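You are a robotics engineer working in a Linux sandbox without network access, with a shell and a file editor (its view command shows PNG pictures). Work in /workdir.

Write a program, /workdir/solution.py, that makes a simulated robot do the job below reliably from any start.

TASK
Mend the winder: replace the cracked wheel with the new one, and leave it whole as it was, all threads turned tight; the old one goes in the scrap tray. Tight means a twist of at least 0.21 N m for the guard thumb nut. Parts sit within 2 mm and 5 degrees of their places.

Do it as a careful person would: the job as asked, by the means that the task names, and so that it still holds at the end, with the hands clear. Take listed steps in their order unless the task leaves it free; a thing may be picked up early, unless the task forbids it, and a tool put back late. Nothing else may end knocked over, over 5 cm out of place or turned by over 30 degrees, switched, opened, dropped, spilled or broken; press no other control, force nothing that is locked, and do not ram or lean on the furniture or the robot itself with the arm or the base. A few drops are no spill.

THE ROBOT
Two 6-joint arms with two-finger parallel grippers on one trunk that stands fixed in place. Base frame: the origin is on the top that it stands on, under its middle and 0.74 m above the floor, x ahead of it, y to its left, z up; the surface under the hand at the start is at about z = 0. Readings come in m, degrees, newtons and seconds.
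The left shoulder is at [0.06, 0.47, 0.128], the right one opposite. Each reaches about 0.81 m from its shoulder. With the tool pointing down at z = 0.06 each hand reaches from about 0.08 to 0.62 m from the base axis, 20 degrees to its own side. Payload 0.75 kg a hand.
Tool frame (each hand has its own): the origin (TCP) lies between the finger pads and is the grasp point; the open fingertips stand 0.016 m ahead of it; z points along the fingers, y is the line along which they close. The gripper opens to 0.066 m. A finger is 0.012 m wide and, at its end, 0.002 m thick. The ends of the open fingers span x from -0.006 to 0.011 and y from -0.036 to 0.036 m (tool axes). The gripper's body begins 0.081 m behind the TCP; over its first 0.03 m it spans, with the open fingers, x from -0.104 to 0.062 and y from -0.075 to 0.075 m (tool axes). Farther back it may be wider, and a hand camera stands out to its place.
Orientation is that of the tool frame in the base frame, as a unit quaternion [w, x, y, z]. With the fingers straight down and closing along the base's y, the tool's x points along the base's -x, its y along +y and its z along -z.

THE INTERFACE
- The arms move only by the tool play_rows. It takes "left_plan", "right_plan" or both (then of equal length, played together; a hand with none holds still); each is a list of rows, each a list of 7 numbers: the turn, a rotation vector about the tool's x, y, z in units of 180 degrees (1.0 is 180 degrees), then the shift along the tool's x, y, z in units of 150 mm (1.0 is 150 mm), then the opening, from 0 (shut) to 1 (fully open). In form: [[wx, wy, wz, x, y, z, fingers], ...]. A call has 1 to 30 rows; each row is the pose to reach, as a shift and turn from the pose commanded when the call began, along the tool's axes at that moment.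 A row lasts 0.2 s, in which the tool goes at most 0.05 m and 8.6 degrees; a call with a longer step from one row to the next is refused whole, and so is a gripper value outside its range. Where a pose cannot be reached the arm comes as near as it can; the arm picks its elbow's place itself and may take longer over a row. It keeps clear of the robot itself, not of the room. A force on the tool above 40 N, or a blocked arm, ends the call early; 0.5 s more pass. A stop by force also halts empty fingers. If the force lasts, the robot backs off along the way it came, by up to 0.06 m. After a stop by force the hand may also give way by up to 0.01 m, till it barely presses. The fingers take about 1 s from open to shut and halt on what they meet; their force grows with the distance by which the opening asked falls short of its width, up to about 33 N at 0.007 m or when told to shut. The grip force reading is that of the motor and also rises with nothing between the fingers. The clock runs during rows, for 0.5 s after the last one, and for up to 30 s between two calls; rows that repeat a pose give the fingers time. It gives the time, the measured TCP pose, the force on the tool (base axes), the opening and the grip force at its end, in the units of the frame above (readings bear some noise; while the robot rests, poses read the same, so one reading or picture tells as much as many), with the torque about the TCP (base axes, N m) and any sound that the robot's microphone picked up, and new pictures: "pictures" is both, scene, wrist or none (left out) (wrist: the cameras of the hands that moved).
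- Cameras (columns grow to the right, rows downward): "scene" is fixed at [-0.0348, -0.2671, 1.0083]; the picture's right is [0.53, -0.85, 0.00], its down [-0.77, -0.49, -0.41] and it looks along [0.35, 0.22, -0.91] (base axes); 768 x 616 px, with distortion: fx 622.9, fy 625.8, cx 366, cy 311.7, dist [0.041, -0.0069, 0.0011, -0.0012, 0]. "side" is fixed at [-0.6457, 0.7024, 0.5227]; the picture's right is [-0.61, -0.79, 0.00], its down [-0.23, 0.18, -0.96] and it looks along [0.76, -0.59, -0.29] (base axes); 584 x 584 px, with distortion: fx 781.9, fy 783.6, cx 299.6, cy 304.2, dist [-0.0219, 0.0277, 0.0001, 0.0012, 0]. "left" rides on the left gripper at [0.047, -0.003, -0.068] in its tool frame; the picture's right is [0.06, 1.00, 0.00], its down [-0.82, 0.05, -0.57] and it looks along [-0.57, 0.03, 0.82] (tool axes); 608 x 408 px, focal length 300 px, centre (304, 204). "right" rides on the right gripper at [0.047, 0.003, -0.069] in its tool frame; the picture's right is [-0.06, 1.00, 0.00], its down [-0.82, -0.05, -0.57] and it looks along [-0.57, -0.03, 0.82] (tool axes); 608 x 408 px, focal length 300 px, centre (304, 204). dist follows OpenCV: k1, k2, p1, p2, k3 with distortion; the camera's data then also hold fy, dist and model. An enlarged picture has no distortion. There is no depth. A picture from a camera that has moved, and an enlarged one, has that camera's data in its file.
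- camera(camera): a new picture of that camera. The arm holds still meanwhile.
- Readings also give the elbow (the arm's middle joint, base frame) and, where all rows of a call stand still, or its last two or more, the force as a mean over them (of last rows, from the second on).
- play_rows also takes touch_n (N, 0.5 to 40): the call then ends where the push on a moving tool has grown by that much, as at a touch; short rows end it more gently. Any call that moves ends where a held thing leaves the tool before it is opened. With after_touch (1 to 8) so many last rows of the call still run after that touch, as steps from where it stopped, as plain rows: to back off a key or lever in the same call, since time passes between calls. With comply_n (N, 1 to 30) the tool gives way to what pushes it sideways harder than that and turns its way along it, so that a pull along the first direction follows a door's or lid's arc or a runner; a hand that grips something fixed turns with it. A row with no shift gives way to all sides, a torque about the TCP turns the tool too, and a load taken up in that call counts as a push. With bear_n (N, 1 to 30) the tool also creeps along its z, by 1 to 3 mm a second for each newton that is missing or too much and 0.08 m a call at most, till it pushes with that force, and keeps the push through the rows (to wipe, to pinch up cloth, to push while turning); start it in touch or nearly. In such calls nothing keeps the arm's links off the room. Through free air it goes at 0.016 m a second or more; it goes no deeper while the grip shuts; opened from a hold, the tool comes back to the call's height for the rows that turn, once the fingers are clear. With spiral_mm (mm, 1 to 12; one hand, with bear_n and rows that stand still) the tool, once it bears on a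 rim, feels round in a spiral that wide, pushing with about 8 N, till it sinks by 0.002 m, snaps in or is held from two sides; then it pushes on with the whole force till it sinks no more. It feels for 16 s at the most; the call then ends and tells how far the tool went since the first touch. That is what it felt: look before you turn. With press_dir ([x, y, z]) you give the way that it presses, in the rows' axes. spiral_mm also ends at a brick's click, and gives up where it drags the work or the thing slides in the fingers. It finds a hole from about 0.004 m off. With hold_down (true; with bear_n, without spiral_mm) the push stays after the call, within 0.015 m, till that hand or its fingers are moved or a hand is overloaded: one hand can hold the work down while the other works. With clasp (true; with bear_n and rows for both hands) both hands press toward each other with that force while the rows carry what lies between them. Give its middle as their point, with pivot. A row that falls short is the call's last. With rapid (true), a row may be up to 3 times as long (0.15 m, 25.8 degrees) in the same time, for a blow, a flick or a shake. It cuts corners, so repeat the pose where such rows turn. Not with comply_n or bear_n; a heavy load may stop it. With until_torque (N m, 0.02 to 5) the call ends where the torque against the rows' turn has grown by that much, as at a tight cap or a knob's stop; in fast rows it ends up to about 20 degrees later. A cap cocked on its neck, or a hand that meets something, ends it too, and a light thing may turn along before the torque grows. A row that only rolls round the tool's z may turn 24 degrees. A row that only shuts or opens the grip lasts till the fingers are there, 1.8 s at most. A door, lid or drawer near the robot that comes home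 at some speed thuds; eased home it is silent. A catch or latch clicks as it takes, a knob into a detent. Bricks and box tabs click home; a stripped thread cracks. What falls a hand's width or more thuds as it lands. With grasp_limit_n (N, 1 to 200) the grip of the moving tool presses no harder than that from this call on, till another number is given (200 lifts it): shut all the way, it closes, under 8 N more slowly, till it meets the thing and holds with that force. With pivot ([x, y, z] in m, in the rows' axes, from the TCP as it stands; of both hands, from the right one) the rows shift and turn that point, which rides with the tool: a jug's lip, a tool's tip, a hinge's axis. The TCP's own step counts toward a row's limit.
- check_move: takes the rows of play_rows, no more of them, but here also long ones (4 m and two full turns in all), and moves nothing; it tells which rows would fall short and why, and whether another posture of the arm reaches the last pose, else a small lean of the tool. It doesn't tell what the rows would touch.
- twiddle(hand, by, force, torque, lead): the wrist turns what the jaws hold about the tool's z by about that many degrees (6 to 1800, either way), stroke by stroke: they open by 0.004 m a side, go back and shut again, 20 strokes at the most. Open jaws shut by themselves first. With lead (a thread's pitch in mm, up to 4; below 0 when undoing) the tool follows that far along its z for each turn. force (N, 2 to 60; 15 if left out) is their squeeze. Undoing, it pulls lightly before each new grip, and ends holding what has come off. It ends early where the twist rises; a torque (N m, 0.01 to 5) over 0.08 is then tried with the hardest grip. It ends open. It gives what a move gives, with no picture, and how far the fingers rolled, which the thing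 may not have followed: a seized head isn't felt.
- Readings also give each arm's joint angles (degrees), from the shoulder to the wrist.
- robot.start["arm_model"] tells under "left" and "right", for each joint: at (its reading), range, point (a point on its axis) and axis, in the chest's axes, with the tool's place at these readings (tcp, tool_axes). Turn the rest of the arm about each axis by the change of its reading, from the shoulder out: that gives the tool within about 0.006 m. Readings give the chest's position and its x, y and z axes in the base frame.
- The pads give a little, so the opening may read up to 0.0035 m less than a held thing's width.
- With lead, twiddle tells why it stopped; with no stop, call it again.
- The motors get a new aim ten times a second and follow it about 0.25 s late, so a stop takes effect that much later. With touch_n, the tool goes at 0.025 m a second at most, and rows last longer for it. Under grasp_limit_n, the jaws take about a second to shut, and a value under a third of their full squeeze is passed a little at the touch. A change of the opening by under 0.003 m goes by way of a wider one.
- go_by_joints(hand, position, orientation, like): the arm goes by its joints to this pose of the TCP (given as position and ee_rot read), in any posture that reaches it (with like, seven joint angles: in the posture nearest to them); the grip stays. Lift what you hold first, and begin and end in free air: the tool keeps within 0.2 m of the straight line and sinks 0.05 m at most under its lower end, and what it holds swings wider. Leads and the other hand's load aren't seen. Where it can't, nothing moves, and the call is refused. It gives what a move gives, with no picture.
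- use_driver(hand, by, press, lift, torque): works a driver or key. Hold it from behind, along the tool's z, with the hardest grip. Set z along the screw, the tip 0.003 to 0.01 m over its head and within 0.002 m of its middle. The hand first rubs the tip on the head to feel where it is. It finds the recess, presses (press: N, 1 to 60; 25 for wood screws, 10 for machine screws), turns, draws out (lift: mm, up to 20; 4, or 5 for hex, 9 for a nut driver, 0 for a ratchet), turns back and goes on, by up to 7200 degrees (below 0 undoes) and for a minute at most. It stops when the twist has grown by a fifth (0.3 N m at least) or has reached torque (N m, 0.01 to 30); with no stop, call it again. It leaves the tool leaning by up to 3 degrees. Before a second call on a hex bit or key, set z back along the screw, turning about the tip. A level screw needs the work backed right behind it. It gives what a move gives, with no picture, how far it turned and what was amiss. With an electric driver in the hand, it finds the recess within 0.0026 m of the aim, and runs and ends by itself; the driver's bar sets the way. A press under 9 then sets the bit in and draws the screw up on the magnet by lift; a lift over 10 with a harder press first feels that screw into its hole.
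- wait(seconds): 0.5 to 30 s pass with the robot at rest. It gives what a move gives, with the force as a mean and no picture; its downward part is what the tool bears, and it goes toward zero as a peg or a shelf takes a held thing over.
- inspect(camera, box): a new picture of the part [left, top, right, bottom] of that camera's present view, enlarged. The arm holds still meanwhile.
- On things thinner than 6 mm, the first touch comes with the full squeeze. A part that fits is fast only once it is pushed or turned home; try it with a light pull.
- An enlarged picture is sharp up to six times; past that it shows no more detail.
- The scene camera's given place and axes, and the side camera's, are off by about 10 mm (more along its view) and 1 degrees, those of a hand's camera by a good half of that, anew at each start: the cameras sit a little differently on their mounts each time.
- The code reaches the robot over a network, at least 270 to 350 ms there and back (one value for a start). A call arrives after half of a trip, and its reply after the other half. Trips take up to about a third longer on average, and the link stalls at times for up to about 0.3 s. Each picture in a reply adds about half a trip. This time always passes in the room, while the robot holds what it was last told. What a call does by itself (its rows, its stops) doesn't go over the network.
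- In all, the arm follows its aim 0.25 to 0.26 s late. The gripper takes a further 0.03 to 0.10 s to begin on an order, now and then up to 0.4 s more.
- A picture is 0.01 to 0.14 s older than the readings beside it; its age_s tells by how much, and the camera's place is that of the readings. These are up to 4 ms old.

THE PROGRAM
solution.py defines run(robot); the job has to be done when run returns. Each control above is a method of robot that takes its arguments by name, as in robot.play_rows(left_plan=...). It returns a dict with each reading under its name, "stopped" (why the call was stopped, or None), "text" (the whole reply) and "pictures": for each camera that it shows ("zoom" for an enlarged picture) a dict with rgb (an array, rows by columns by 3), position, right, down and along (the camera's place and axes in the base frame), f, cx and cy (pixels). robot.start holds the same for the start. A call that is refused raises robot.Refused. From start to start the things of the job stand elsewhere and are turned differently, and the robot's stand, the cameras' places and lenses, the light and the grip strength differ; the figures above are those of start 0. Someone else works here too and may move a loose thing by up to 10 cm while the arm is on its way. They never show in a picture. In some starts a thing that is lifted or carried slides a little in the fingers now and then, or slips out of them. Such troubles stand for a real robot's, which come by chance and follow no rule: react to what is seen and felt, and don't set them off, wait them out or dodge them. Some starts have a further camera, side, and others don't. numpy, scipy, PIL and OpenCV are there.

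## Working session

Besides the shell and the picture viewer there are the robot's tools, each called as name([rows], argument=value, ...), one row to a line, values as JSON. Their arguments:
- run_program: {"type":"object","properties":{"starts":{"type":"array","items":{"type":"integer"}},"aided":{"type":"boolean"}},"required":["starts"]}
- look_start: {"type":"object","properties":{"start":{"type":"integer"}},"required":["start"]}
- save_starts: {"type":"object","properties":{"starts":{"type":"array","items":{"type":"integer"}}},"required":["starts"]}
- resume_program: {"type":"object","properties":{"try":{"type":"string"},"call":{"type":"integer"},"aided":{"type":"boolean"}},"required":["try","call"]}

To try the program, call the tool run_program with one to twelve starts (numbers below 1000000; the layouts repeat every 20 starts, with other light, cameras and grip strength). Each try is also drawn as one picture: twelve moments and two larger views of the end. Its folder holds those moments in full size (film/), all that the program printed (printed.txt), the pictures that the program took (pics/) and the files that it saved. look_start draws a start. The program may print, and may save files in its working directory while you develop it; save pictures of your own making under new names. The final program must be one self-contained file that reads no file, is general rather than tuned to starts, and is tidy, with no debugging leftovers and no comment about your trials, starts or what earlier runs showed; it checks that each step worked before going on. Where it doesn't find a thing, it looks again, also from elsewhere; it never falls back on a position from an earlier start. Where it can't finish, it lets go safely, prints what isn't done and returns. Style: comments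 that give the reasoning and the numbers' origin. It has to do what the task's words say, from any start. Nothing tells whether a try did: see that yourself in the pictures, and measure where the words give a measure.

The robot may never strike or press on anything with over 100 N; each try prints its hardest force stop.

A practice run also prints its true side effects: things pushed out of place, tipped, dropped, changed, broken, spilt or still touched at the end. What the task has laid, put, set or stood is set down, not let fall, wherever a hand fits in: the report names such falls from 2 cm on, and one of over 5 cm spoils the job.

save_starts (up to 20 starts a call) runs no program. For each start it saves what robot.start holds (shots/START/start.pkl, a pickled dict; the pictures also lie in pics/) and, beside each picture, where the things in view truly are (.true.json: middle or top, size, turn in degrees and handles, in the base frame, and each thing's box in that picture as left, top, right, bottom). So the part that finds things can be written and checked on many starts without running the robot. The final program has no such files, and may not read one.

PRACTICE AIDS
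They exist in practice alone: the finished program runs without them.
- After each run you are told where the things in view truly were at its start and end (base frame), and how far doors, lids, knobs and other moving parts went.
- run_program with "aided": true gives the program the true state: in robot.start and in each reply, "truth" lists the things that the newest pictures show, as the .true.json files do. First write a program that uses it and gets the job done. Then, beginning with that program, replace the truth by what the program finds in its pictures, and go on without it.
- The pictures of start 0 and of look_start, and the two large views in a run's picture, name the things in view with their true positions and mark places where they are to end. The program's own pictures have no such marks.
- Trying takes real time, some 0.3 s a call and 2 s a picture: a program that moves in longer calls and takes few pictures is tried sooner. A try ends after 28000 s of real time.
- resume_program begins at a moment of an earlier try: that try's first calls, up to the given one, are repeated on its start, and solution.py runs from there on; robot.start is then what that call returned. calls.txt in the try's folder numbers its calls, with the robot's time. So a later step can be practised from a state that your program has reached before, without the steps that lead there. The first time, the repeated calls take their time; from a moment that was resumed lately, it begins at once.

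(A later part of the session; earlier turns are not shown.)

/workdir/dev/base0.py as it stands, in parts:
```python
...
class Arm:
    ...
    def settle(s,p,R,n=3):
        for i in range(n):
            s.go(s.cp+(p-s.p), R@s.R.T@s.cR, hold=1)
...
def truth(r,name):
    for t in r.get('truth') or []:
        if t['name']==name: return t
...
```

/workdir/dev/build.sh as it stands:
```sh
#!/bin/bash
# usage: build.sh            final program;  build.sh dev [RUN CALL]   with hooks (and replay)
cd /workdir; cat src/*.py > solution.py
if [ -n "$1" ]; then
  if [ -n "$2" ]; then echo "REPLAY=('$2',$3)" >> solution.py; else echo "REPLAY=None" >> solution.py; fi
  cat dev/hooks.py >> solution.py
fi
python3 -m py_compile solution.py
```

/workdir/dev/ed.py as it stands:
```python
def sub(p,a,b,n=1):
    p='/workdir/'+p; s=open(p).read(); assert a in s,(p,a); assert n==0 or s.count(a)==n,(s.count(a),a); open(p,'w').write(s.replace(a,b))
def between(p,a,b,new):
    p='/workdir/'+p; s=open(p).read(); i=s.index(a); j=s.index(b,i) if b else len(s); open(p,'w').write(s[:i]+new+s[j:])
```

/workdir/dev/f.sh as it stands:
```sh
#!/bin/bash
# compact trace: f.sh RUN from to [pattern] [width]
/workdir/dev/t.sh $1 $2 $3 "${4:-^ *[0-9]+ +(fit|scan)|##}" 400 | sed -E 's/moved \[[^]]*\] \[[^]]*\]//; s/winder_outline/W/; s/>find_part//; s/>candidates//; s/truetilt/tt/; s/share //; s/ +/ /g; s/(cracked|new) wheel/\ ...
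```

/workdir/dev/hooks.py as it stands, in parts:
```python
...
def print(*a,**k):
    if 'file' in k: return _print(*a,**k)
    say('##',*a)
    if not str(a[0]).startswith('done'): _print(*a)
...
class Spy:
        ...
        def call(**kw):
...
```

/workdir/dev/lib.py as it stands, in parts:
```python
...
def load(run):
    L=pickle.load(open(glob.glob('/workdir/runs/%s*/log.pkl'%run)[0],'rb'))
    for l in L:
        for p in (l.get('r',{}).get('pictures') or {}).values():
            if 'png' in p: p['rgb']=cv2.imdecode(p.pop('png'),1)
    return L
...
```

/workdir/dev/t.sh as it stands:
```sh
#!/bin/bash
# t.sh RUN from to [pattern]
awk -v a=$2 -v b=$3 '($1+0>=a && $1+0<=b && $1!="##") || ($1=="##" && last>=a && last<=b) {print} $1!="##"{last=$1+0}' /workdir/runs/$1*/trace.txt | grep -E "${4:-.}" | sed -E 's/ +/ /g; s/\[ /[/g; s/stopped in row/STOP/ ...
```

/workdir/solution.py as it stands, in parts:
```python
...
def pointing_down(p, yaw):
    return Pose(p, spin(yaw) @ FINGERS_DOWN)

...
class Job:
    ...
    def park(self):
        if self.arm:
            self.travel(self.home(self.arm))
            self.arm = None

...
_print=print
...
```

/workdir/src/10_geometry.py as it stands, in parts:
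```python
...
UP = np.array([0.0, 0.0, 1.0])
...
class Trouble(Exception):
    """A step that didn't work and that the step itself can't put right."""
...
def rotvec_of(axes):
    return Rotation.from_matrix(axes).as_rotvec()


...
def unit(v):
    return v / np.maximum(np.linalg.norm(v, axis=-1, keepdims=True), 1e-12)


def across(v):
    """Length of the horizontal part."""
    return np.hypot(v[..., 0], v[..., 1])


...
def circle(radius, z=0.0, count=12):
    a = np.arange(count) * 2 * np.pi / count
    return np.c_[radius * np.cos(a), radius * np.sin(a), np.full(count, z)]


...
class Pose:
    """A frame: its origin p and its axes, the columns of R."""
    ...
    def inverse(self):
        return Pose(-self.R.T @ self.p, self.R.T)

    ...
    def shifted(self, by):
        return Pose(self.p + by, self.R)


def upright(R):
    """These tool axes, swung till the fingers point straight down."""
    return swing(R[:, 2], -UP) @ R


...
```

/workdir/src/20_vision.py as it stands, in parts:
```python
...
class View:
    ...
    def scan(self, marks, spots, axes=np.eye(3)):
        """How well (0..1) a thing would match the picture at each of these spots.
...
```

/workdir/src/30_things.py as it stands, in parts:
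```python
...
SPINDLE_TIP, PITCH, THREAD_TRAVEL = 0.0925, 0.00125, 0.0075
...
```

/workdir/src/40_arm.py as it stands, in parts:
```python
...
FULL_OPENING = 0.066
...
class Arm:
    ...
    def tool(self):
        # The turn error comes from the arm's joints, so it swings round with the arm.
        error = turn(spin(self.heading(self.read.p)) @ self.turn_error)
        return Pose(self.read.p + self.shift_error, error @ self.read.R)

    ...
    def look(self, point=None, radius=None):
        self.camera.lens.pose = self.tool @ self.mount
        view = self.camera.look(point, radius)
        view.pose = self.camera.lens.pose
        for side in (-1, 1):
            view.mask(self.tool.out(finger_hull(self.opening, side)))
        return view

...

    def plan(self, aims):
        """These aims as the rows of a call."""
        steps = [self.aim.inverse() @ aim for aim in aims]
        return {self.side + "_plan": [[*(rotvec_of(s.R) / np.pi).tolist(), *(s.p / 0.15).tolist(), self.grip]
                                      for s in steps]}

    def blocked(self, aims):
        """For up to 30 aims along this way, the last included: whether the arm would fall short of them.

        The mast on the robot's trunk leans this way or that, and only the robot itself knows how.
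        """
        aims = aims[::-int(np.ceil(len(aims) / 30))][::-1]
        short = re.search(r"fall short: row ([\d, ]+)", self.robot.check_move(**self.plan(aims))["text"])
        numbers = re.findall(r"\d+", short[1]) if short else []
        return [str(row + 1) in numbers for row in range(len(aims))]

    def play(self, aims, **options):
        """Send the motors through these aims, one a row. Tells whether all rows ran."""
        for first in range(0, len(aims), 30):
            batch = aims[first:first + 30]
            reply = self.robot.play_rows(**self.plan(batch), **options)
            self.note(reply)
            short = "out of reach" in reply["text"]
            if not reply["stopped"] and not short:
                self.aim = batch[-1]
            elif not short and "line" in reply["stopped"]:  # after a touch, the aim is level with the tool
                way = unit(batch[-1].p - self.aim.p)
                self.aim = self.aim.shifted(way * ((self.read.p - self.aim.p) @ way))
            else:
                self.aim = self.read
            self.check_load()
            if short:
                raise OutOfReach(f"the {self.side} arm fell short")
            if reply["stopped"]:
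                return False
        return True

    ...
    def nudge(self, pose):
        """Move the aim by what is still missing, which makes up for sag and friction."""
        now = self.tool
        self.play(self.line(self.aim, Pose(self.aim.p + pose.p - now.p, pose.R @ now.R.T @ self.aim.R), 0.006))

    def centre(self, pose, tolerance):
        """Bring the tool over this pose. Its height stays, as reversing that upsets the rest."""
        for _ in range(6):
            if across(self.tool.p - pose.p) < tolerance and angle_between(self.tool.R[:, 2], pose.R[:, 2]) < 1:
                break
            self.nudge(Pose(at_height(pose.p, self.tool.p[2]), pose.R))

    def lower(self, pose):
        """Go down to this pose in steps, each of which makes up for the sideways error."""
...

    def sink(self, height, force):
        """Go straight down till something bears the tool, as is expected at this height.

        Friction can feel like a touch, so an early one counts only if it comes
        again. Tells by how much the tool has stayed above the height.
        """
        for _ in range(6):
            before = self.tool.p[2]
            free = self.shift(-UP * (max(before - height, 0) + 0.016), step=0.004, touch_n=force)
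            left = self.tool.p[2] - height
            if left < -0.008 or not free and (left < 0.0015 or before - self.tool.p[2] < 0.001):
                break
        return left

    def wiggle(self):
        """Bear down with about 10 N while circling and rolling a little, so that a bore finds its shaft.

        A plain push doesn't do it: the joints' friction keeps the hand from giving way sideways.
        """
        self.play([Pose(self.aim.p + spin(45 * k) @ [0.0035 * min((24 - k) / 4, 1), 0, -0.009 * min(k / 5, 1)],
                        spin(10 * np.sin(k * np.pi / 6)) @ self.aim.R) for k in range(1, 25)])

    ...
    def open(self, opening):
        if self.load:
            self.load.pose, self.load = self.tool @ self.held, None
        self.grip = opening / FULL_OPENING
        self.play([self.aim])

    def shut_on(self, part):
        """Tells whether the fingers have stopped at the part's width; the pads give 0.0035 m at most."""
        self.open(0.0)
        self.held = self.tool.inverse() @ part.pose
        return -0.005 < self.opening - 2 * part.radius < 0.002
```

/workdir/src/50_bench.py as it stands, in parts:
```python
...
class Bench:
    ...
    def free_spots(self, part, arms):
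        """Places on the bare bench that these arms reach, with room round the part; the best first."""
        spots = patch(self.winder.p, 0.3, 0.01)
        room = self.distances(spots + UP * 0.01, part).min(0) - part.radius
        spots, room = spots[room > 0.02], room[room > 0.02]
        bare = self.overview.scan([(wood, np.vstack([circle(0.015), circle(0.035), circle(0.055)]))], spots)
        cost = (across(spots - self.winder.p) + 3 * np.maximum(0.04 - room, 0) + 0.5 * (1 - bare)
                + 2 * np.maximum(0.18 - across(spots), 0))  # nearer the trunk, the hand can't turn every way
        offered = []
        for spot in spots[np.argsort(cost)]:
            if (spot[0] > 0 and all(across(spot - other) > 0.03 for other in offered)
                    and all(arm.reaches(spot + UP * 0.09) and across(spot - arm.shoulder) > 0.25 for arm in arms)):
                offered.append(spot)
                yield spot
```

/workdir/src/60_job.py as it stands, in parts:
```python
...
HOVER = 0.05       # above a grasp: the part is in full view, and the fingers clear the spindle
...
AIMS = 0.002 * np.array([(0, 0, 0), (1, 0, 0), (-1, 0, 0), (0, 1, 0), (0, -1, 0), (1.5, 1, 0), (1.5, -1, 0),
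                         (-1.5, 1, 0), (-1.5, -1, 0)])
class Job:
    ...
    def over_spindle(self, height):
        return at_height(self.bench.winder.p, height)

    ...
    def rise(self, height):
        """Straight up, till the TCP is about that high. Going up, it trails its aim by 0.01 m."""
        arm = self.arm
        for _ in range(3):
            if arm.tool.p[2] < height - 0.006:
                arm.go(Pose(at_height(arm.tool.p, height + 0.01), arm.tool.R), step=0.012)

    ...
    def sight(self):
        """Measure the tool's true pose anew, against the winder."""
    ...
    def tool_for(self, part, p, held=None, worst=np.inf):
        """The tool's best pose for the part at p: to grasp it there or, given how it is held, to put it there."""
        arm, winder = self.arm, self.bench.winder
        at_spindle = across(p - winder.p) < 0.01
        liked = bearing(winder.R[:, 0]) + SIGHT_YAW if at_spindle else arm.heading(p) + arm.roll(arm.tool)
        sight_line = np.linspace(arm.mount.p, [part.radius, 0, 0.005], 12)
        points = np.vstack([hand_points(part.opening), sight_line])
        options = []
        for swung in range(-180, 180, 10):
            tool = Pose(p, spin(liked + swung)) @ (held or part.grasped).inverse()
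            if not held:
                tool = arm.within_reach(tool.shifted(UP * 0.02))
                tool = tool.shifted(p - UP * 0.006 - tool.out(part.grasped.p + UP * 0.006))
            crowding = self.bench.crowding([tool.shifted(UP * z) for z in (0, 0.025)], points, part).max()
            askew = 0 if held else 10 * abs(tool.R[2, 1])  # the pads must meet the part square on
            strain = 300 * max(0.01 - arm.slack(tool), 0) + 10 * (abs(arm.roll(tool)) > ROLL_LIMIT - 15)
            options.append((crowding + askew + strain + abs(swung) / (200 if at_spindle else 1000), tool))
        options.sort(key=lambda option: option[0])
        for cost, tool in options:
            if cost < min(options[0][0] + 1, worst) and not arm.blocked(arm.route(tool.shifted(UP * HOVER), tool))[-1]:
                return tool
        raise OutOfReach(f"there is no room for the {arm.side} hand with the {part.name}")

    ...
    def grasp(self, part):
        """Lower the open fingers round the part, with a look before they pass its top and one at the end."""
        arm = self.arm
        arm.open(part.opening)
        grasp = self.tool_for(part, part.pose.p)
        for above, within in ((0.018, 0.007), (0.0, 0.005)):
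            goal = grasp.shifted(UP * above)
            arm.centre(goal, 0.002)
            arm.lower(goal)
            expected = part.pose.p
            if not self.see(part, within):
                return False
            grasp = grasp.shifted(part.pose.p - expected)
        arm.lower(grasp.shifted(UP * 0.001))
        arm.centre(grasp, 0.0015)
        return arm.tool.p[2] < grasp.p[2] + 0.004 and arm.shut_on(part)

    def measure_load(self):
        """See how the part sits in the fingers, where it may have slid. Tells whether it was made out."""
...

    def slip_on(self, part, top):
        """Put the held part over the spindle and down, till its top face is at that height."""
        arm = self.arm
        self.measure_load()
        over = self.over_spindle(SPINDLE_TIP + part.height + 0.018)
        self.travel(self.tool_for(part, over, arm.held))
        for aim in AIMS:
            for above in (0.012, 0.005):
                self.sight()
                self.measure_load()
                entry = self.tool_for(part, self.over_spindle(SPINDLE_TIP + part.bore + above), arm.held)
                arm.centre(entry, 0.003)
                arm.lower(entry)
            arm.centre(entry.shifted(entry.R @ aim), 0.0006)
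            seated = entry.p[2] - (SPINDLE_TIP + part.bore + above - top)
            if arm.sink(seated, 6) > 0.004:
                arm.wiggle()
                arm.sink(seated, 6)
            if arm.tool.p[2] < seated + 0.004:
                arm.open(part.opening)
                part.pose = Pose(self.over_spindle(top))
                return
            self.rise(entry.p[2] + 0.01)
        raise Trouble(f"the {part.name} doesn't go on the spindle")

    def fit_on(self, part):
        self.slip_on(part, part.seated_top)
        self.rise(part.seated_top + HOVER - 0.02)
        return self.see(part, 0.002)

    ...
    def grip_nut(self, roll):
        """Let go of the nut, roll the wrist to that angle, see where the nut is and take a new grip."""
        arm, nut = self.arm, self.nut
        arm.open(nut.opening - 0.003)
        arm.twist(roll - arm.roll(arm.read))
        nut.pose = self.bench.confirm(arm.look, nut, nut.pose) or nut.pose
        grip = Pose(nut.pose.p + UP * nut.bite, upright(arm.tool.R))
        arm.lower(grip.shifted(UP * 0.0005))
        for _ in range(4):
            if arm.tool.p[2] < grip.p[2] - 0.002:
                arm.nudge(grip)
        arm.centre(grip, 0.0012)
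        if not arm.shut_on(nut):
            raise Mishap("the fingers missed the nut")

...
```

```bash
cd /workdir && dev/f.sh 021_start8 240 400 'sink|wiggle|##|measure_load|slip_on>centre' 150 | awk '!/centre/ {if(c) print c; c=""; print} /centre/ {c=$0}' | cut -c1-135 | head -60
```

```text
 240 fit fit_on>slip_on>measure_load new 0.91 at [23. 217.2 47.7] tilt 0.4 ERR [-1. 0.2 -1.8] tt 1 held [-0.3 -0.1 6. ]
 245 fit fit_on>slip_on>measure_load new 0.93 at [-1. 0.6 130.5] tilt 0.6 ERR [0. -0.4 1. ] tt 0 held [-0.3 -0.1 6. ]
 251 fit fit_on>slip_on>measure_load new 0.93 at [0. 0.8 115.9] tilt 0.4 ERR [0. -0.2 0.4] tt 1 held [-0.2 -0.1 6. ]
 256 l 370 slip_on>centre>nudge 1 p 0.3 0.6 113.8 lag 0 -3 -2 F -0.9 6.7 -1.2 M -0.01 o 38.2 
 257 l 371 slip_on>sink>shift 15 p 0.8 -1.7 111.4 lag -1 -3 -2 F 0.8 2.6 -1.7 M 0.03 o 38.2 STOP 4 the force on the tool changed by as 
 258 l 373 slip_on>sink>shift 15 p 0.5 -1.2 111.5 lag -1 -1 0 F -1.0 4.3 -1.6 M 0.03 o 38.2 STOP 3 the force on the tool changed by as 
 259 l 378 fit_on>slip_on>wiggle 24 p 0.6 -0.5 102.1 lag -1 -2 0 F -0.1 2.0 0.2 M -0.08 o 38.2 
 260 l 380 slip_on>sink>shift 12 p 0.4 -0.2 100.2 lag -1 -2 0 F 0.6 0.9 -0.6 M -0.01 o 38.2 STOP 3 the force on the tool changed by as 
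 261 l 381 slip_on>sink>shift 12 p 0.4 -0.3 98.5 lag -1 -2 0 F 0.2 1.1 -0.5 M -0.03 o 38.2 STOP 3 the force on the tool changed by as m
 262 l 383 slip_on>sink>shift 12 p 0.2 -0.1 98.0 lag -1 -2 0 F 0.3 0.7 -0.2 M -0.04 o 38.2 STOP 4 the force on the tool changed by as m
 265 fit fit_on>slip_on>measure_load new 0.92 at [0.5 1.7 119.9] tilt 1.6 ERR [0.5 -0.3 0.4] tt 2 held [-0.2 -0.1 6. ]
 267 l 387 slip_on>centre>nudge 1 p -0.0 -2.5 129.9 lag 0 -2 11 F 1.6 -8.7 -0.3 M -0.03 o 38.2 
 270 fit fit_on>slip_on>measure_load new 0.93 at [-0.7 0.6 118. ] tilt 0.5 ERR [0.3 -0.4 0.5] tt 0 held [-0.2 -0.1 6. ]
 281 l 402 slip_on>centre>nudge 1 p 0.3 1.6 110.5 lag -2 4 1 F 2.0 -8.9 -0.5 M 0.01 o 38.2 
 282 l 403 slip_on>sink>shift 15 p 0.1 2.2 110.4 lag -2 5 0 F 0.1 0.9 -1.0 M -0.01 o 38.2 STOP 3 the force on the tool changed by as mu
 283 l 409 fit_on>slip_on>wiggle 24 p -0.0 0.9 100.3 lag -2 4 0 F 1.0 -0.4 -1.7 M -0.01 o 38.2 
 284 l 411 slip_on>sink>shift 12 p 0.2 0.3 90.7 lag -2 6 1 F -0.8 -0.2 -1.1 M 0.02 o 38.2 STOP 7 the force on the tool changed by as mu
 285 l 414 slip_on>sink>shift 10 p 0.6 0.3 77.3 lag -2 6 0 F 0.0 -0.3 0.6 M 0.05 o 38.2 STOP 8 the force on the tool changed by as much
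 286 l 415 slip_on>sink>shift 6 p 0.2 1.1 77.5 lag -3 6 0 F -1.2 3.8 -1.5 M 0.02 o 38.2 STOP 3 the force on the tool changed by as much
 289 fit fit_on>slip_on>measure_load new 0.94 at [2.1 -0.2 119.4] tilt 1.0 ERR [0.1 0.8 0.9] tt 1 held [-0.3 -0.1 6. ]
 291 l 420 slip_on>centre>nudge 1 p 0.1 -0.3 127.7 lag -2 1 12 F -0.8 0.1 -3.0 M -0.03 o 38.2 
 299 fit fit_on>slip_on>measure_load new 0.90 at [0.4 0.7 117.5] tilt 0.0 ERR [0.4 -0.3 1. ] tt 1 held [-0.3 -0.1 6. ]
 308 l 437 slip_on>centre>nudge 1 p -1.1 -1.8 111.7 lag -1 6 -1 F -0.7 -0.4 -0.3 M 0.01 o 38.2 
 309 l 438 slip_on>sink>shift 15 p -0.1 0.3 110.0 lag 0 6 -1 F -1.3 3.2 -1.2 M 0.0 o 38.2 STOP 3 the force on the tool changed by as mu
 310 l 440 slip_on>sink>shift 14 p 0.1 -0.0 109.8 lag -1 4 0 F -0.1 1.8 -1.5 M -0.01 o 38.2 STOP 3 the force on the tool changed by as 
 311 l 445 fit_on>slip_on>wiggle 24 p 0.6 -0.2 101.3 lag -1 5 0 F 0.4 -0.5 -0.1 M -0.02 o 38.2 
 312 l 447 slip_on>sink>shift 12 p 0.3 0.8 94.9 lag -2 5 0 F -1.8 2.9 -2.8 M -0.02 o 38.2 STOP 5 the force on the tool changed by as mu
 313 l 449 slip_on>sink>shift 11 p 0.1 0.5 88.9 lag -1 4 0 F -0.7 3.6 -3.2 M -0.01 o 38.2 STOP 6 the force on the tool changed by as mu
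 314 l 451 slip_on>sink>shift 9 p 0.3 0.6 81.4 lag -1 4 0 F -1.2 2.6 -2.9 M 0.0 o 38.2 STOP 6 the force on the tool changed by as much 
 315 l 453 slip_on>sink>shift 7 p 0.2 0.7 79.8 lag -1 4 0 F -0.7 2.4 -3.3 M -0.02 o 38.2 STOP 4 the force on the tool changed by as muc
 316 l 455 slip_on>sink>shift 7 p 0.3 0.8 78.3 lag -1 4 0 F -0.8 2.4 -2.1 M -0.01 o 38.2 STOP 4 the force on the tool changed by as muc
 317 l 456 slip_on>sink>shift 6 p 0.3 0.7 77.8 lag -1 4 0 F 0.0 4.3 -1.5 M 0.0 o 38.2 STOP 4 the force on the tool changed by as much a
 320 fit fit_on>slip_on>measure_load new 0.91 at [1.7 -0.4 120.7] tilt 1.0 ERR [0.7 0.6 0.2] tt 2 held [-0.3 -0.1 6. ]
 331 fit fit_on>slip_on>measure_load new 0.93 at [-0. -0.4 117.1] tilt 0.4 ERR [-0. 0.6 0.6] tt 1 held [-0.3 -0.1 6. ]
 338 l 477 slip_on>centre>nudge 1 p 2.2 0.8 114.5 lag -4 5 -4 F 0.0 -0.5 1.1 M 0.01 o 38.2 
 339 l 478 slip_on>sink>shift 16 p 1.6 0.5 110.9 lag -4 4 -4 F -0.1 2.1 -0.3 M 0.01 o 38.2 STOP 4 the force on the tool changed by as m
 340 l 481 slip_on>sink>shift 15 p 0.6 1.1 92.6 lag -4 5 0 F -0.6 2.8 -3.2 M 0.02 o 38.2 STOP 8 the force on the tool changed by as muc
 341 l 483 slip_on>sink>shift 10 p 0.2 1.2 89.6 lag -2 4 0 F -0.7 3.3 -3.4 M 0.01 o 38.2 STOP 5 the force on the tool changed by as muc
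 342 l 485 slip_on>sink>shift 9 p 0.5 1.4 78.0 lag -2 4 0 F -1.0 3.2 -2.6 M 0.01 o 38.2 STOP 7 the force on the tool changed by as much
 343 l 487 slip_on>sink>shift 6 p 0.5 1.3 78.0 lag -2 4 0 F -0.3 2.6 -0.4 M 0.04 o 38.2 STOP 4 the force on the tool changed by as much
 344 l 492 fit_on>slip_on>wiggle 24 p 0.1 4.7 71.4 lag -2 4 0 F -1.7 8.5 3.3 M 0.09 o 36.8 
 345 l 494 slip_on>sink>shift 5 p 0.1 4.9 71.4 lag -2 0 -2 F -0.1 2.3 -0.9 M 0.0 o 36.8 STOP 2 the force on the tool changed by as much
## done: fit the new
 371 fit fit_on>slip_on>measure_load guard 0.95 at [-107.2 85.1 68.5] tilt 1.2 ERR [0.8 1.1 0.5] tt 1 held [-0.4 -0.2 -0.5]
 376 fit fit_on>slip_on>measure_load guard 0.92 at [-0.5 0.9 137.3] tilt 0.7 ERR [-0.5 -0.1 0.3] tt 1 held [-0.4 -0.3 -0.6]
 385 fit fit_on>slip_on>measure_load guard 0.95 at [0.8 1.8 104.8] tilt 0.9 ERR [-0.2 -0.2 -0.2] tt 1 held [-0.5 -0.2 -0.5]
 389 l 545 slip_on>sink>shift 11 p 0.1 -0.6 71.5 lag -3 2 -4 F 0.2 -1.2 1.3 M 0.01 o 55.4 STOP 10 the force on the tool changed by as m
## done: fit the guard
```

```bash
cd /workdir && cat > /tmp/e3.py <<'E'
import sys; sys.path.insert(0,'/workdir/dev')
from ed import *
between('src/40_arm.py','    def plan(self, aims)','    def blocked(','''    def plan(self, aims):
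        """These aims as the rows of a call. A turn of over 180 degrees goes on the same way round."""
        rows, turned = [], np.zeros(3)
        for aim in aims:
            step = self.aim.inverse() @ aim
            short = rotvec_of(step.R) / np.pi
            turned = min(short, short - 2 * unit(short), key=lambda way: np.linalg.norm(way - turned))
            rows.append([*turned.tolist(), *(step.p / 0.15).tolist(), self.grip])
        return {self.side + "_plan": rows}

''')
sub('src/40_arm.py','''    def sink(self, height, force):''','''    def settle(self, pose):
        """Bring the tool to this pose from above or, if it has gone too far, from below."""
        self.lower(pose.shifted(UP * 0.0005))
        for _ in range(4):
            if self.tool.p[2] < pose.p[2] - 0.002:
                self.nudge(pose)
        self.centre(pose, 0.0012)

    def sink(self, height, force):''')
between('src/60_job.py',"        grip = Pose(nut.pose.p + UP * nut.bite","        if not arm.shut_on(nut)","        arm.settle(Pose(nut.pose.p + UP * nut.bite, upright(arm.tool.R)))\n")
sub('src/60_job.py','''        arm.lower(grasp.shifted(UP * 0.001))
        arm.centre(grasp, 0.0015)
''','''        arm.settle(grasp)
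''')
sub('src/60_job.py',"for z in (0, 0.025)], points","for z in (0, 0.025, HOVER)], points")
between('src/60_job.py','    def slip_on(','    def fit_on(','''    def slip_on(self, part, top):
        """Put the held part over the spindle and down, till its top face is at that height."""
        arm, place, travel = self.arm, self.over_spindle(top), SPINDLE_TIP + part.bore - top
        self.measure_load()
        self.travel(self.tool_for(part, place, arm.held).shifted(UP * (travel + part.height - part.bore + 0.018)))
        for aim in AIMS:
            for above in (0.012, 0.005):
                self.sight()
                self.measure_load()
                seated = self.tool_for(part, place, arm.held)
                entry = seated.shifted(UP * (travel + above))
                arm.centre(entry, 0.003)
                arm.lower(entry)
            arm.centre(entry.shifted(entry.R @ aim), 0.0006)
            left, before = arm.sink(seated.p[2], 6), np.inf
            while 0.003 < left < before - 0.005:  # it rests on the tip, or it binds
                arm.wiggle()
                left, before = arm.sink(seated.p[2], 10), left
            if left <= 0.003:
                arm.open(part.opening)
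                part.pose = Pose(place)
                return
            self.rise(entry.p[2] + 0.01)
        raise Trouble(f"the {part.name} doesn't go on the spindle")

''')
between('src/50_bench.py','        spots, room = spots[room > 0.02]','        offered = []','''        spots, room = spots[room > 0.012], room[room > 0.012]
        bare = self.overview.scan([(wood, np.vstack([circle(0.015), circle(0.035), circle(0.055)]))], spots)
        cost = across(spots - self.winder.p) + 3 * np.maximum(0.04 - room, 0) + 0.5 * (1 - bare)
        cost += 2 * np.maximum(0.16 - across(spots), 0)  # nearer the trunk, the hand can't turn every way
        for arm in arms:  # each keeps to its own side, which leaves the middle free for handing over
            cost += 2 * np.maximum(across(spots - arm.shoulder) - 0.45, 0)
''')
E
python3 /tmp/e3.py; dev/build.sh dev
```

```text
(no output)
```

run_program(starts=[0,5,8,11,16,18,19,12], aided=true)

```text
start 0: the program ran to its end; ended at 658 s after 460 calls; force stops 0; side effects: none; picture: runs/022_start0/film.png
truly, at the start (base frame, m): new wheel middle [0.298, 0.292, 0.007], turned 17.0 degrees; wheel guard middle [0.295, 0.08, 0.059], turned -90.0 degrees; guard thumb nut middle [0.295, 0.08, 0.079], turned -90.0 degrees; scrap tray top [0.275, -0.16, 0.004], turned -90.0 degrees; leaflet middle [0.547, 0.097, 0.133], turned -87.0 degrees; flask cup middle [0.615, -0.46, 0.232], turned -90.0 degrees; vacuum flask middle [0.615, -0.46, 0.127], turned -90.0 degrees; scrap tray middle [0.275, -0.16, 0.013], turned -90.0 degrees
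truly, at the end (base frame, m): new wheel middle [0.295, 0.08, 0.058], turned 5.0 degrees; wheel guard middle [0.295, 0.08, 0.059], turned 179.0 degrees; guard thumb nut middle [0.295, 0.08, 0.079], turned -120.0 degrees; cracked wheel middle [0.279, -0.162, 0.011], turned -145.0 degrees; scrap tray top [0.274, -0.161, 0.004], turned -90.0 degrees; flask cup middle [0.615, -0.46, 0.232], turned -90.0 degrees; vacuum flask middle [0.615, -0.46, 0.127], turned -90.0 degrees; scrap tray middle [0.274, -0.161, 0.013], turned -90.0 degrees
the nut bears 0.24 N m
the nut bears 0.39 N m
real s 399

start 5: the program ran to its end; ended at 658 s after 459 calls; force stops 0; side effects: none; picture: runs/022_start5/film.png
truly, at the start (base frame, m): new wheel middle [0.158, 0.1, 0.007], turned 173.0 degrees; wheel guard middle [0.295, 0.03, 0.059], turned -90.0 degrees; guard thumb nut middle [0.295, 0.03, 0.079], turned -90.0 degrees; scrap tray top [0.275, -0.21, 0.004], turned -90.0 degrees; leaflet middle [0.513, -0.011, 0.133], turned -76.0 degrees; scrap tray middle [0.275, -0.21, 0.013], turned -90.0 degrees
truly, at the end (base frame, m): new wheel middle [0.295, 0.03, 0.058], turned 112.0 degrees; wheel guard middle [0.295, 0.03, 0.059], turned -90.0 degrees; guard thumb nut middle [0.295, 0.03, 0.079], turned -110.0 degrees; cracked wheel middle [0.271, -0.209, 0.011], turned -162.0 degrees; scrap tray top [0.275, -0.21, 0.004], turned -90.0 degrees; flask cup middle [0.615, -0.51, 0.232], turned -90.0 degrees; scrap tray middle [0.275, -0.21, 0.013], turned -90.0 degrees; vacuum flask middle [0.615, -0.51, 0.127], turned -90.0 degrees
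the nut bears 0.44 N m
real s 406

start 8: the program ran to its end; ended at 662 s after 447 calls; force stops 0; side effects: none; picture: runs/022_start8/film.png
truly, at the start (base frame, m): new wheel middle [0.171, 0.244, 0.007], turned 51.0 degrees; wheel guard middle [0.145, 0.03, 0.059], turned -90.0 degrees; guard thumb nut middle [0.145, 0.03, 0.079], turned -90.0 degrees; scrap tray top [0.125, -0.21, 0.004], turned -90.0 degrees; leaflet middle [0.374, -0.009, 0.133], turned -83.0 degrees; scrap tray middle [0.125, -0.21, 0.013], turned -90.0 degrees
truly, at the end (base frame, m): new wheel middle [0.145, 0.03, 0.058], turned 51.0 degrees; wheel guard middle [0.145, 0.031, 0.059], turned -164.0 degrees; guard thumb nut middle [0.145, 0.03, 0.079], turned -66.0 degrees; cracked wheel middle [0.123, -0.21, 0.011], turned -59.0 degrees; scrap tray top [0.125, -0.211, 0.004], turned -90.0 degrees; flask cup middle [0.465, -0.51, 0.232], turned -90.0 degrees; vacuum flask middle [0.465, -0.51, 0.127], turned -90.0 degrees; calculator middle [0.415, 0.57, 0.01], turned -100.0 degrees; scrap tray middle [0.125, -0.211, 0.013], turned -90.0 degrees
the nut bears 0.34 N m
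real s 405

start 11: the program ran to its end; ended at 666 s after 469 calls; force stops 0; side effects: none; picture: runs/022_start11/film.png
truly, at the start (base frame, m): new wheel middle [0.234, 0.3, 0.007], turned -132.0 degrees; wheel guard middle [0.245, -0.02, 0.059], turned -90.0 degrees; guard thumb nut middle [0.245, -0.02, 0.079], turned -90.0 degrees; scrap tray top [0.225, -0.26, 0.004], turned -90.0 degrees; leaflet middle [0.512, 0.096, 0.133], turned -95.0 degrees; scrap tray middle [0.225, -0.26, 0.013], turned -90.0 degrees
truly, at the end (base frame, m): new wheel middle [0.245, -0.02, 0.058], turned -171.0 degrees; wheel guard middle [0.245, -0.021, 0.059], turned -158.0 degrees; guard thumb nut middle [0.245, -0.02, 0.079], turned 106.0 degrees; cracked wheel middle [0.224, -0.257, 0.011], turned -56.0 degrees; scrap tray top [0.226, -0.259, 0.004], turned -90.0 degrees; flask cup middle [0.565, -0.56, 0.232], turned -90.0 degrees; scrap tray middle [0.226, -0.259, 0.013], turned -90.0 degrees; vacuum flask middle [0.565, -0.56, 0.127], turned -90.0 degrees; calculator middle [0.515, 0.52, 0.01], turned -100.0 degrees
the nut bears 0.39 N m
real s 420

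start 16: the program ran to its end; ended at 708 s after 466 calls; force stops 0; side effects: none; picture: runs/022_start16/film.png
truly, at the start (base frame, m): new wheel middle [0.072, 0.254, 0.007], turned -90.0 degrees; wheel guard middle [0.145, 0.08, 0.059], turned -90.0 degrees; guard thumb nut middle [0.145, 0.08, 0.079], turned -90.0 degrees; scrap tray top [0.125, -0.16, 0.004], turned -90.0 degrees; flask cup middle [0.465, -0.46, 0.232], turned -90.0 degrees; vacuum flask middle [0.465, -0.46, 0.127], turned -90.0 degrees; leaflet middle [0.376, 0.089, 0.133], turned -89.0 degrees; calculator middle [0.415, 0.62, 0.01], turned -100.0 degrees
truly, at the end (base frame, m): new wheel middle [0.145, 0.08, 0.058], turned -90.0 degrees; wheel guard middle [0.145, 0.08, 0.059], turned 116.0 degrees; guard thumb nut middle [0.145, 0.08, 0.079], turned -49.0 degrees; cracked wheel middle [0.12, -0.158, 0.011], turned 115.0 degrees; scrap tray top [0.125, -0.16, 0.004], turned -90.0 degrees; flask cup middle [0.465, -0.46, 0.232], turned -90.0 degrees; vacuum flask middle [0.465, -0.46, 0.127], turned -90.0 degrees; calculator middle [0.415, 0.62, 0.01], turned -100.0 degrees; leaflet middle [0.376, 0.089, 0.133], turned -89.0 degrees
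the nut bears 0.33 N m
real s 435

start 18: the program ran to its end; ended at 454 s after 301 calls; force stops 0; side effects: none; picture: runs/022_start18/film.png
truly, at the start (base frame, m): new wheel middle [0.162, 0.35, 0.007], turned 40.0 degrees; wheel guard middle [0.145, 0.08, 0.059], turned -90.0 degrees; guard thumb nut middle [0.145, 0.08, 0.079], turned -90.0 degrees; scrap tray top [0.125, -0.16, 0.004], turned -90.0 degrees; flask cup middle [0.465, -0.46, 0.232], turned -90.0 degrees; vacuum flask middle [0.465, -0.46, 0.127], turned -90.0 degrees; leaflet middle [0.354, 0.205, 0.133], turned -79.0 degrees
truly, at the end (base frame, m): new wheel middle [0.162, 0.35, 0.007], turned 40.0 degrees; wheel guard middle [0.145, 0.08, 0.059], turned -90.0 degrees; guard thumb nut middle [0.216, 0.335, 0.015], turned 71.0 degrees; scrap tray top [0.125, -0.16, 0.004], turned -90.0 degrees; flask cup middle [0.465, -0.46, 0.232], turned -90.0 degrees; vacuum flask middle [0.465, -0.46, 0.127], turned -90.0 degrees; leaflet middle [0.354, 0.205, 0.133], turned -79.0 degrees; calculator middle [0.415, 0.62, 0.01], turned -100.0 degrees; scrap tray middle [0.125, -0.16, 0.013], turned -90.0 degrees
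the thumb nut slipped out of the fingers; trying again
stopped, as the thumb nut can't be found. Not done: unscrew the thumb nut; take off the guard; put the cracked wheel in the tray; fit the new wheel; fit the guard; screw the nut on tight; look it all over
real s 376

start 19: the program ran to its end; ended at 844 s after 544 calls; force stops 0; side effects: none; picture: runs/022_start19/film.png
truly, at the start (base frame, m): new wheel middle [0.136, 0.145, 0.007], turned -34.0 degrees; wheel guard middle [0.195, -0.02, 0.059], turned -90.0 degrees; guard thumb nut middle [0.195, -0.02, 0.079], turned -90.0 degrees; scrap tray top [0.175, -0.26, 0.004], turned -90.0 degrees; leaflet middle [0.436, 0.078, 0.133], turned -92.0 degrees; scrap tray middle [0.175, -0.26, 0.013], turned -90.0 degrees; flask cup middle [0.515, -0.56, 0.232], turned -90.0 degrees
truly, at the end (base frame, m): new wheel middle [0.195, -0.02, 0.058], turned -93.0 degrees; wheel guard middle [0.194, -0.02, 0.059], turned 103.0 degrees; guard thumb nut middle [0.195, -0.02, 0.079], turned -10.0 degrees; cracked wheel middle [0.174, -0.259, 0.011], turned -66.0 degrees; scrap tray top [0.175, -0.259, 0.004], turned -90.0 degrees; flask cup middle [0.515, -0.56, 0.232], turned -90.0 degrees; vacuum flask middle [0.515, -0.56, 0.127], turned -90.0 degrees; scrap tray middle [0.175, -0.259, 0.013], turned -90.0 degrees; calculator middle [0.465, 0.52, 0.01], turned -100.0 degrees
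395 right hand out of reach, approached as far as the arm can: row 1 (row 1: the arm can't take that pose from this posture;
the right arm fell short; trying again
the nut bears 0.37 N m
real s 535

start 12: the program ran to its end; ended at 713 s after 475 calls; force stops 0; side effects: none; picture: runs/022_start12/film.png
truly, at the start (base frame, m): new wheel middle [0.371, 0.009, 0.007], turned -52.0 degrees; wheel guard middle [0.295, 0.08, 0.059], turned -90.0 degrees; guard thumb nut middle [0.295, 0.08, 0.079], turned -90.0 degrees; scrap tray top [0.275, -0.16, 0.004], turned -90.0 degrees; scrap tray middle [0.275, -0.16, 0.013], turned -90.0 degrees; leaflet middle [0.543, 0.099, 0.133], turned -81.0 degrees; flask cup middle [0.615, -0.46, 0.232], turned -90.0 degrees
truly, at the end (base frame, m): new wheel middle [0.295, 0.08, 0.058], turned 170.0 degrees; wheel guard middle [0.295, 0.079, 0.059], turned -139.0 degrees; guard thumb nut middle [0.295, 0.08, 0.079], turned -136.0 degrees; cracked wheel middle [0.277, -0.159, 0.011], turned -143.0 degrees; scrap tray top [0.275, -0.16, 0.004], turned -90.0 degrees; flask cup middle [0.615, -0.46, 0.232], turned -90.0 degrees; vacuum flask middle [0.615, -0.46, 0.127], turned -90.0 degrees; scrap tray middle [0.275, -0.16, 0.013], turned -90.0 degrees
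the nut bears 0.42 N m
real s 456
```

```bash
cd /workdir && cat > dev/slip.py <<'E'
import pickle,glob,sys,numpy as np
np.set_printoptions(precision=1,suppress=True)
for d in sorted(glob.glob('/workdir/runs/%s*'%sys.argv[1])):
    L=pickle.load(open(d+'/log.pkl','rb'))
    tr=open(d+'/trace.txt').read().split('\n')
    for i,t in enumerate(tr):
        if 'slipped' in t:
            n=int(tr[i-1].split()[0]); name=[k for k in ('thumb nut','guard','cracked wheel','new wheel') if k in t][0]; print(d.split('/')[-1],t)
            for l in L[n-int(sys.argv[2]):n+4]:
                r=l['r']; T=[x for x in r.get('truth') or [] if x['name'].endswith(name)]
                if l['call']=='check_move': continue
                s='left' if 'left_plan' in l.get('kw',{}) else 'right'
                print('  ',l['n'],l['where'][-28:],*((r['time'],np.array(r[s+'_position'])*1000,'o',r[s+'_opening'],r[s+'_grip_force'],r[s+'_force']) if 'time' in r else ()),T and (np.array(T[0]['centre'])*1000,T[0]['tilt']))
E
python3 dev/slip.py 022 9; python3 dev/slip.py 017 7;  python3 dev/slip.py 016 7; dev/f.sh 022_start19 385 398 . 230
```

```text
022_start18 ## the thumb nut slipped out of the fingers; trying again
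   85 unscrew>grip_nut>twist 138.0 [148.9  84.1  99.6] o 0.0426 0.0 [0.9, -2.1, -0.7] (array([145.,  80.,  87.]), 0)
   86 confirm>look>look (array([145.,  80.,  87.]), 0)
   87 grip_nut>shut_on>open 140.2 [148.7  84.3  99.7] o 0.0289 33.2 [0.9, -3.2, -0.3] (array([145.,  80.,  87.]), 0)
   88 unscrew>turn_nut>twist 143.9 [149.8  84.3 100.1] o 0.0289 32.7 [0.1, 1.6, 0.6] (array([145.,  80.,  87.]), 0)
   89 pick>unscrew>shift 145.9 [149.   86.2 113.7] o 0.0289 33.1 [-0.1, -1.5, -4.5] (array([145.,  82., 101.]), 1)
   90 pick>rise>go 146.9 [149.4  87.3 124.7] o 0.0289 33.0 [-0.5, -0.5, -4.0] (array([145.,  83., 112.]), 2)
   91 measure_load>look>look (array([145.,  83., 112.]), 2)
   94 put_down>travel>go 151.3 [136.6  95.6 140.3] o 0.0 25.0 [-0.5, 4.8, -1.4] (array([196., 289.,  15.]), 92)
   95 bring>open 153.1 [137.1  95.3 141. ] o 0.0658 0.1 [0.1, 0.0, -0.2] (array([216., 335.,  15.]), 90)
   96 bring>rise>go 154.5 [137.7  95.5 163.8] o 0.0658 0.0 [-0.1, 0.0, -3.3] (array([216., 335.,  15.]), 90)
   97 find_part>look>look (array([216., 335.,  15.]), 90)
017_start12 ## the thumb nut slipped out of the fingers; trying again
   85 grip_nut>centre>nudge 148.5 [290.9  73.7  99.5] o 0.0431 0.1 [-0.1, 2.5, -1.2] (array([295.,  80.,  87.]), 0)
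   86 grip_nut>centre>nudge 149.7 [291.6  71.9 101.4] o 0.0431 0.0 [-1.5, 3.6, 0.2] (array([295.,  80.,  87.]), 0)
   87 grip_nut>shut_on>open 151.2 [292.2  71.4 101.4] o 0.0287 32.9 [-1.7, 2.9, -0.4] (array([295.,  80.,  87.]), 0)
   88 unscrew>turn_nut>twist 154.9 [292.9  71.3 101.8] o 0.0287 32.7 [-1.0, 1.3, -0.5] (array([295.,  80.,  87.]), 1)
   89 pick>unscrew>shift 157.1 [292.6  71.5 113.6] o 0.0287 32.9 [-0.2, -0.5, -3.6] (array([295.,  80.,  99.]), 2)
   90 pick>rise>go 158.2 [292.4  72.1 128.6] o 0.0298 0.6 [0.0, 1.4, -2.8] (array([294.,  81., 113.]), 3)
   91 measure_load>look>look (array([232., 130.,  51.]), 35)
   92 put_down>travel>go 160.4 [292.4  72.  130.8] o 0.0 16.0 [0.2, 0.0, 1.2] (array([160., -74.,  15.]), 90)
   93 bring>open 162.3 [292.5  71.8 129.9] o 0.0653 0.1 [-1.0, 1.5, -1.9] (array([ 144., -154.,   15.]), 90)
   94 bring>rise>go 163.8 [291.7  73.2 148.5] o 0.0653 0.1 [0.8, -2.2, -2.2] (array([ 144., -154.,   15.]), 90)
   95 find_part>look>look (array([ 144., -154.,   15.]), 90)
016_start5 ## the thumb nut slipped out of the fingers
   61 unscrew>twist 121.0 [296.7  27.8 100.3] o 0.0284 33.1 [-1.4, 0.6, -0.1] (array([295.,  30.,  87.]), 0)
   62 unscrew>shift 123.0 [296.1  28.9 112.7] o 0.0284 33.1 [0.0, 0.3, -4.2] (array([294.,  31.,  99.]), 1)
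   63 unscrew>rise>go 124.1 [295.7  30.  126.6] o 0.0284 32.7 [-1.9, 2.6, -3.0] (array([294.,  32., 113.]), 1)
   64 measure_load>look>look (array([294.,  32., 114.]), 1)
   65 put_down>travel>go 132.0 [263.8  29.6 123.3] o 0.0284 33.1 [4.3, -9.7, -0.1] (array([262.,  32., 110.]), 2)
   66 put_down>travel>go 138.8 [226.4  28.1  96.4] o 0.0284 32.9 [3.3, -8.1, -0.3] (array([225.,  30.,  83.]), 1)
   67 put_down>travel>go 144.4 [199.3  26.7  60. ] o 0.0284 33.7 [0.5, -0.6, 1.8] (array([198.,  29.,  47.]), 1)
   68 put_down>lower>nudge 145.7 [197.7  27.3  54.2] o 0.0196 0.0 [-0.6, -1.8, 2.7] (array([197.,  28.,   8.]), 0)
   69 bring>open 147.5 [197.5  27.5  52.5] o 0.0655 0.1 [-0.7, 2.1, -0.4] (array([197.,  28.,   8.]), 0)
   70 bring>rise>go 148.9 [197.9  29.4  71.2] o 0.0655 0.0 [0.8, -1.1, -4.2] (array([197.,  28.,   8.]), 0)
   71 bring>pick>open 149.9 [197.7  29.2  71.9] o 0.0655 0.1 [0.4, -1.0, -4.2] (array([197.,  28.,   8.]), 0)
016_start5 ## the thumb nut slipped out of the fingers
   391 close_in>lower>nudge 570.1 [196.3  27.1  24.7] o 0.0461 0.0 [0.5, -0.1, 2.9] (array([195.,  29.,   8.]), 0)
   392 close_in>lower>nudge 571.3 [195.7  27.7  18.7] o 0.0461 0.0 [0.0, -0.6, 1.8] (array([195.,  29.,   8.]), 0)
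   393 find_part>look>look (array([195.,  29.,   8.]), 0)
   394 find_part>look>look (array([195.,  29.,   8.]), 0)
   395 pick>shut_on>open 574.1 [195.4  27.4  17.5] o 0.0286 33.0 [1.3, -2.9, 7.0] (array([195.,  29.,   8.]), 0)
   396 pick>rise>go 575.7 [195.8  30.4  45.8] o 0.0286 32.8 [-1.0, -0.6, -4.2] (array([196.,  33.,  36.]), 1)
   397 measure_load>look>look (array([196.,  33.,  36.]), 1)
   398 slip_on>travel>go 578.9 [201.3  30.2 120.1] o 0.0001 21.6 [0.8, -2.7, 1.8] (array([202.,  23.,   8.]), 0)
   399 bring>open 580.8 [199.2  30.5 119.1] o 0.066 0.1 [0.7, -1.0, -0.1] (array([202.,  23.,   8.]), 0)
   400 bring>rise>go 582.2 [198.8  32.4 137.3] o 0.066 0.1 [1.3, -1.2, -3.4] (array([202.,  23.,   8.]), 0)
   401 bring>pick>open 583.2 [198.6  32.  138.1] o 0.066 0.1 [1.1, -1.1, -3.3] (array([202.,  23.,   8.]), 0)
 385 r 573 tighten>grip_nut>open 1 p 0.1 -1.6 90.8 lag 0 1 0 F 0.0 1.9 1.2 M 0.02 o 43.2 
 386 r 574 tighten>grip_nut>twist 1 p 0.1 -1.7 90.8 lag 0 1 0 F 0.5 1.8 -0.8 M -0.01 o 43.2 
 387 fit tighten>grip_nut>confirm nut 0.89 at [-0.3 -0. 86.6] tilt 0.6 ERR [-0.3 -0. 0.1] tt 0
 388 r 575 settle>centre>nudge 1 p 0.1 -1.6 90.7 lag 0 1 0 F -0.8 -2.9 -0.5 M 0.0 o 43.2 
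 389 r 576 settle>centre>nudge 1 p 0.2 -0.6 91.8 lag 0 2 0 F -1.6 -7.4 -1.3 M 0.02 o 43.2 
 390 r 578 grip_nut>shut_on>open 1 p 0.1 -0.1 92.5 lag -1 3 -1 F -3.1 -8.4 0.2 M 0.02 o 28.2 
 391 r 580 screw_on>tighten>twist 4 p -0.1 0.2 92.4 lag 0 2 -2 F -0.7 -5.9 2.0 M 0.22 o 28.2 
 392 r 581 screw_on>tighten>twist 4 p -0.3 0.3 92.4 lag 0 2 -2 F -1.0 -7.2 2.1 M 0.29 o 28.2 
 393 r 583 screw_on>tighten>twist 4 p -0.3 0.4 92.4 lag 0 2 -2 F -0.4 -4.5 1.9 M 0.38 o 28.2 
 394 r 585 screw_on>tighten>twist 4 p -0.1 0.2 92.4 lag 0 2 -2 F -0.8 -5.8 2.8 M 0.5 o 28.3 
 395 r 587 screw_on>tighten>open 1 p 0.3 0.2 92.6 lag 0 2 -2 F 0.6 2.1 0.9 M 0.01 o 46.1 right hand out of reach, approached as far as the arm can: row 1 (row 1: the arm can't take that pose from this posture; short by 0.0 m and 3
## the right arm fell short; trying again
 396 r 588 bring>open 1 p 0.3 0.2 92.5 lag 0 0 0 F 0.9 1.3 1.0 M 0.01 o 66.0 
 397 r 590 bring>rise>go 3 p 0.5 0.2 108.6 lag 0 0 0 F 0.4 -0.5 -3.2 M -0.01 o 66.0 
 398 r 591 bring>pick>open 1 p 0.5 0.3 109.1 lag 0 0 14 F 1.3 0.6 -3.1 M 0.01 o 66.0 
```

```bash
cd /workdir && cat > /tmp/e4.py <<'E'
import sys; sys.path.insert(0,'/workdir/dev')
from ed import *
sub('src/40_arm.py','''            short = "out of reach" in reply["text"]
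''','''            missing = self.read.inverse() @ batch[-1]  # sag and friction account for 0.02 m and 8 degrees
            short = "out of reach" in reply["text"] and (
                np.linalg.norm(missing.p) > 0.025 or np.degrees(np.linalg.norm(rotvec_of(missing.R))) > 12)
''')
E
python3 /tmp/e4.py
cat > dev/exp9.py <<'E'

def search(self,name,find,_s=Job.search):
    if 'nut' not in name: return _s(self,name,find)
    arm=self.arm; arm.open(FULL_OPENING)
    c=np.array(SPY.truth['guard thumb nut']['centre'])-SPY.spindle+self.bench.winder.p
    _print(c,SPY.truth['guard thumb nut'])
    self.park(); self.bench.camera.look(); self.bench.camera.look(c,0.035); self.arm=arm
    for yaw in (-90,-45,0,45):
        self.travel(pointing_down(c+UP*0.075,yaw)); arm.look(); arm.look(c,0.035)
    raise SystemExit
Job.search=search
E
dev/build.sh dev 022_start18 96; cat dev/exp9.py >> solution.py; sed -n 90,100p runs/022_start18/calls.txt | cut -c1-100
```

```text
90 146.9 s play_rows
91 147.3 s inspect
92 148.1 s check_move
93 148.5 s check_move
94 151.3 s play_rows
95 153.1 s play_rows
96 154.5 s play_rows
97 154.9 s camera
98 156.5 s inspect
99 157.2 s inspect
100 157.9 s inspect
```

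resume_program(try="022_start18", call=96, aided=true)

```text
start 18: the program ran to its end; ended at 169 s after 9 calls; force stops 0; side effects: bw nut on the floor; picture: runs/023_start18/film.png
truly, at the start (base frame, m): new wheel middle [0.162, 0.35, 0.007], turned 40.0 degrees; wheel guard middle [0.145, 0.08, 0.059], turned -90.0 degrees; guard thumb nut middle [0.145, 0.08, 0.079], turned -90.0 degrees; scrap tray top [0.125, -0.16, 0.004], turned -90.0 degrees; flask cup middle [0.465, -0.46, 0.232], turned -90.0 degrees; vacuum flask middle [0.465, -0.46, 0.127], turned -90.0 degrees; leaflet middle [0.354, 0.205, 0.133], turned -79.0 degrees
truly, at the end (base frame, m): new wheel middle [0.162, 0.35, 0.007], turned 40.0 degrees; wheel guard middle [0.145, 0.08, 0.059], turned -90.0 degrees; guard thumb nut middle [0.278, 4.975, -0.725], turned 6.0 degrees; scrap tray top [0.125, -0.16, 0.004], turned -90.0 degrees; flask cup middle [0.465, -0.46, 0.232], turned -90.0 degrees; vacuum flask middle [0.465, -0.46, 0.127], turned -90.0 degrees; leaflet middle [0.354, 0.205, 0.133], turned -79.0 degrees; calculator middle [0.415, 0.62, 0.01], turned -100.0 degrees; scrap tray middle [0.125, -0.16, 0.013], turned -90.0 degrees
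the thumb nut slipped out of the fingers; trying again
[ 0.2121  4.5148 -0.725 ] {'name': 'guard thumb nut', 'centre': [0.195, 4.512, -0.725], 'size': [0.029, 0.029, 0.015], 'yaw': -99.0, 'tilt': 90, 'foot_top_z': [-0.743, -0.707], 'n': 97}
stopped, as 10.643526333604353 is not a number from -10 to 10. Not done: unscrew the thumb nut; take off the guard; put the cracked wheel in the tray; fit the new wheel; fit the guard; screw the nut on tight; look it all over
real s 15
```

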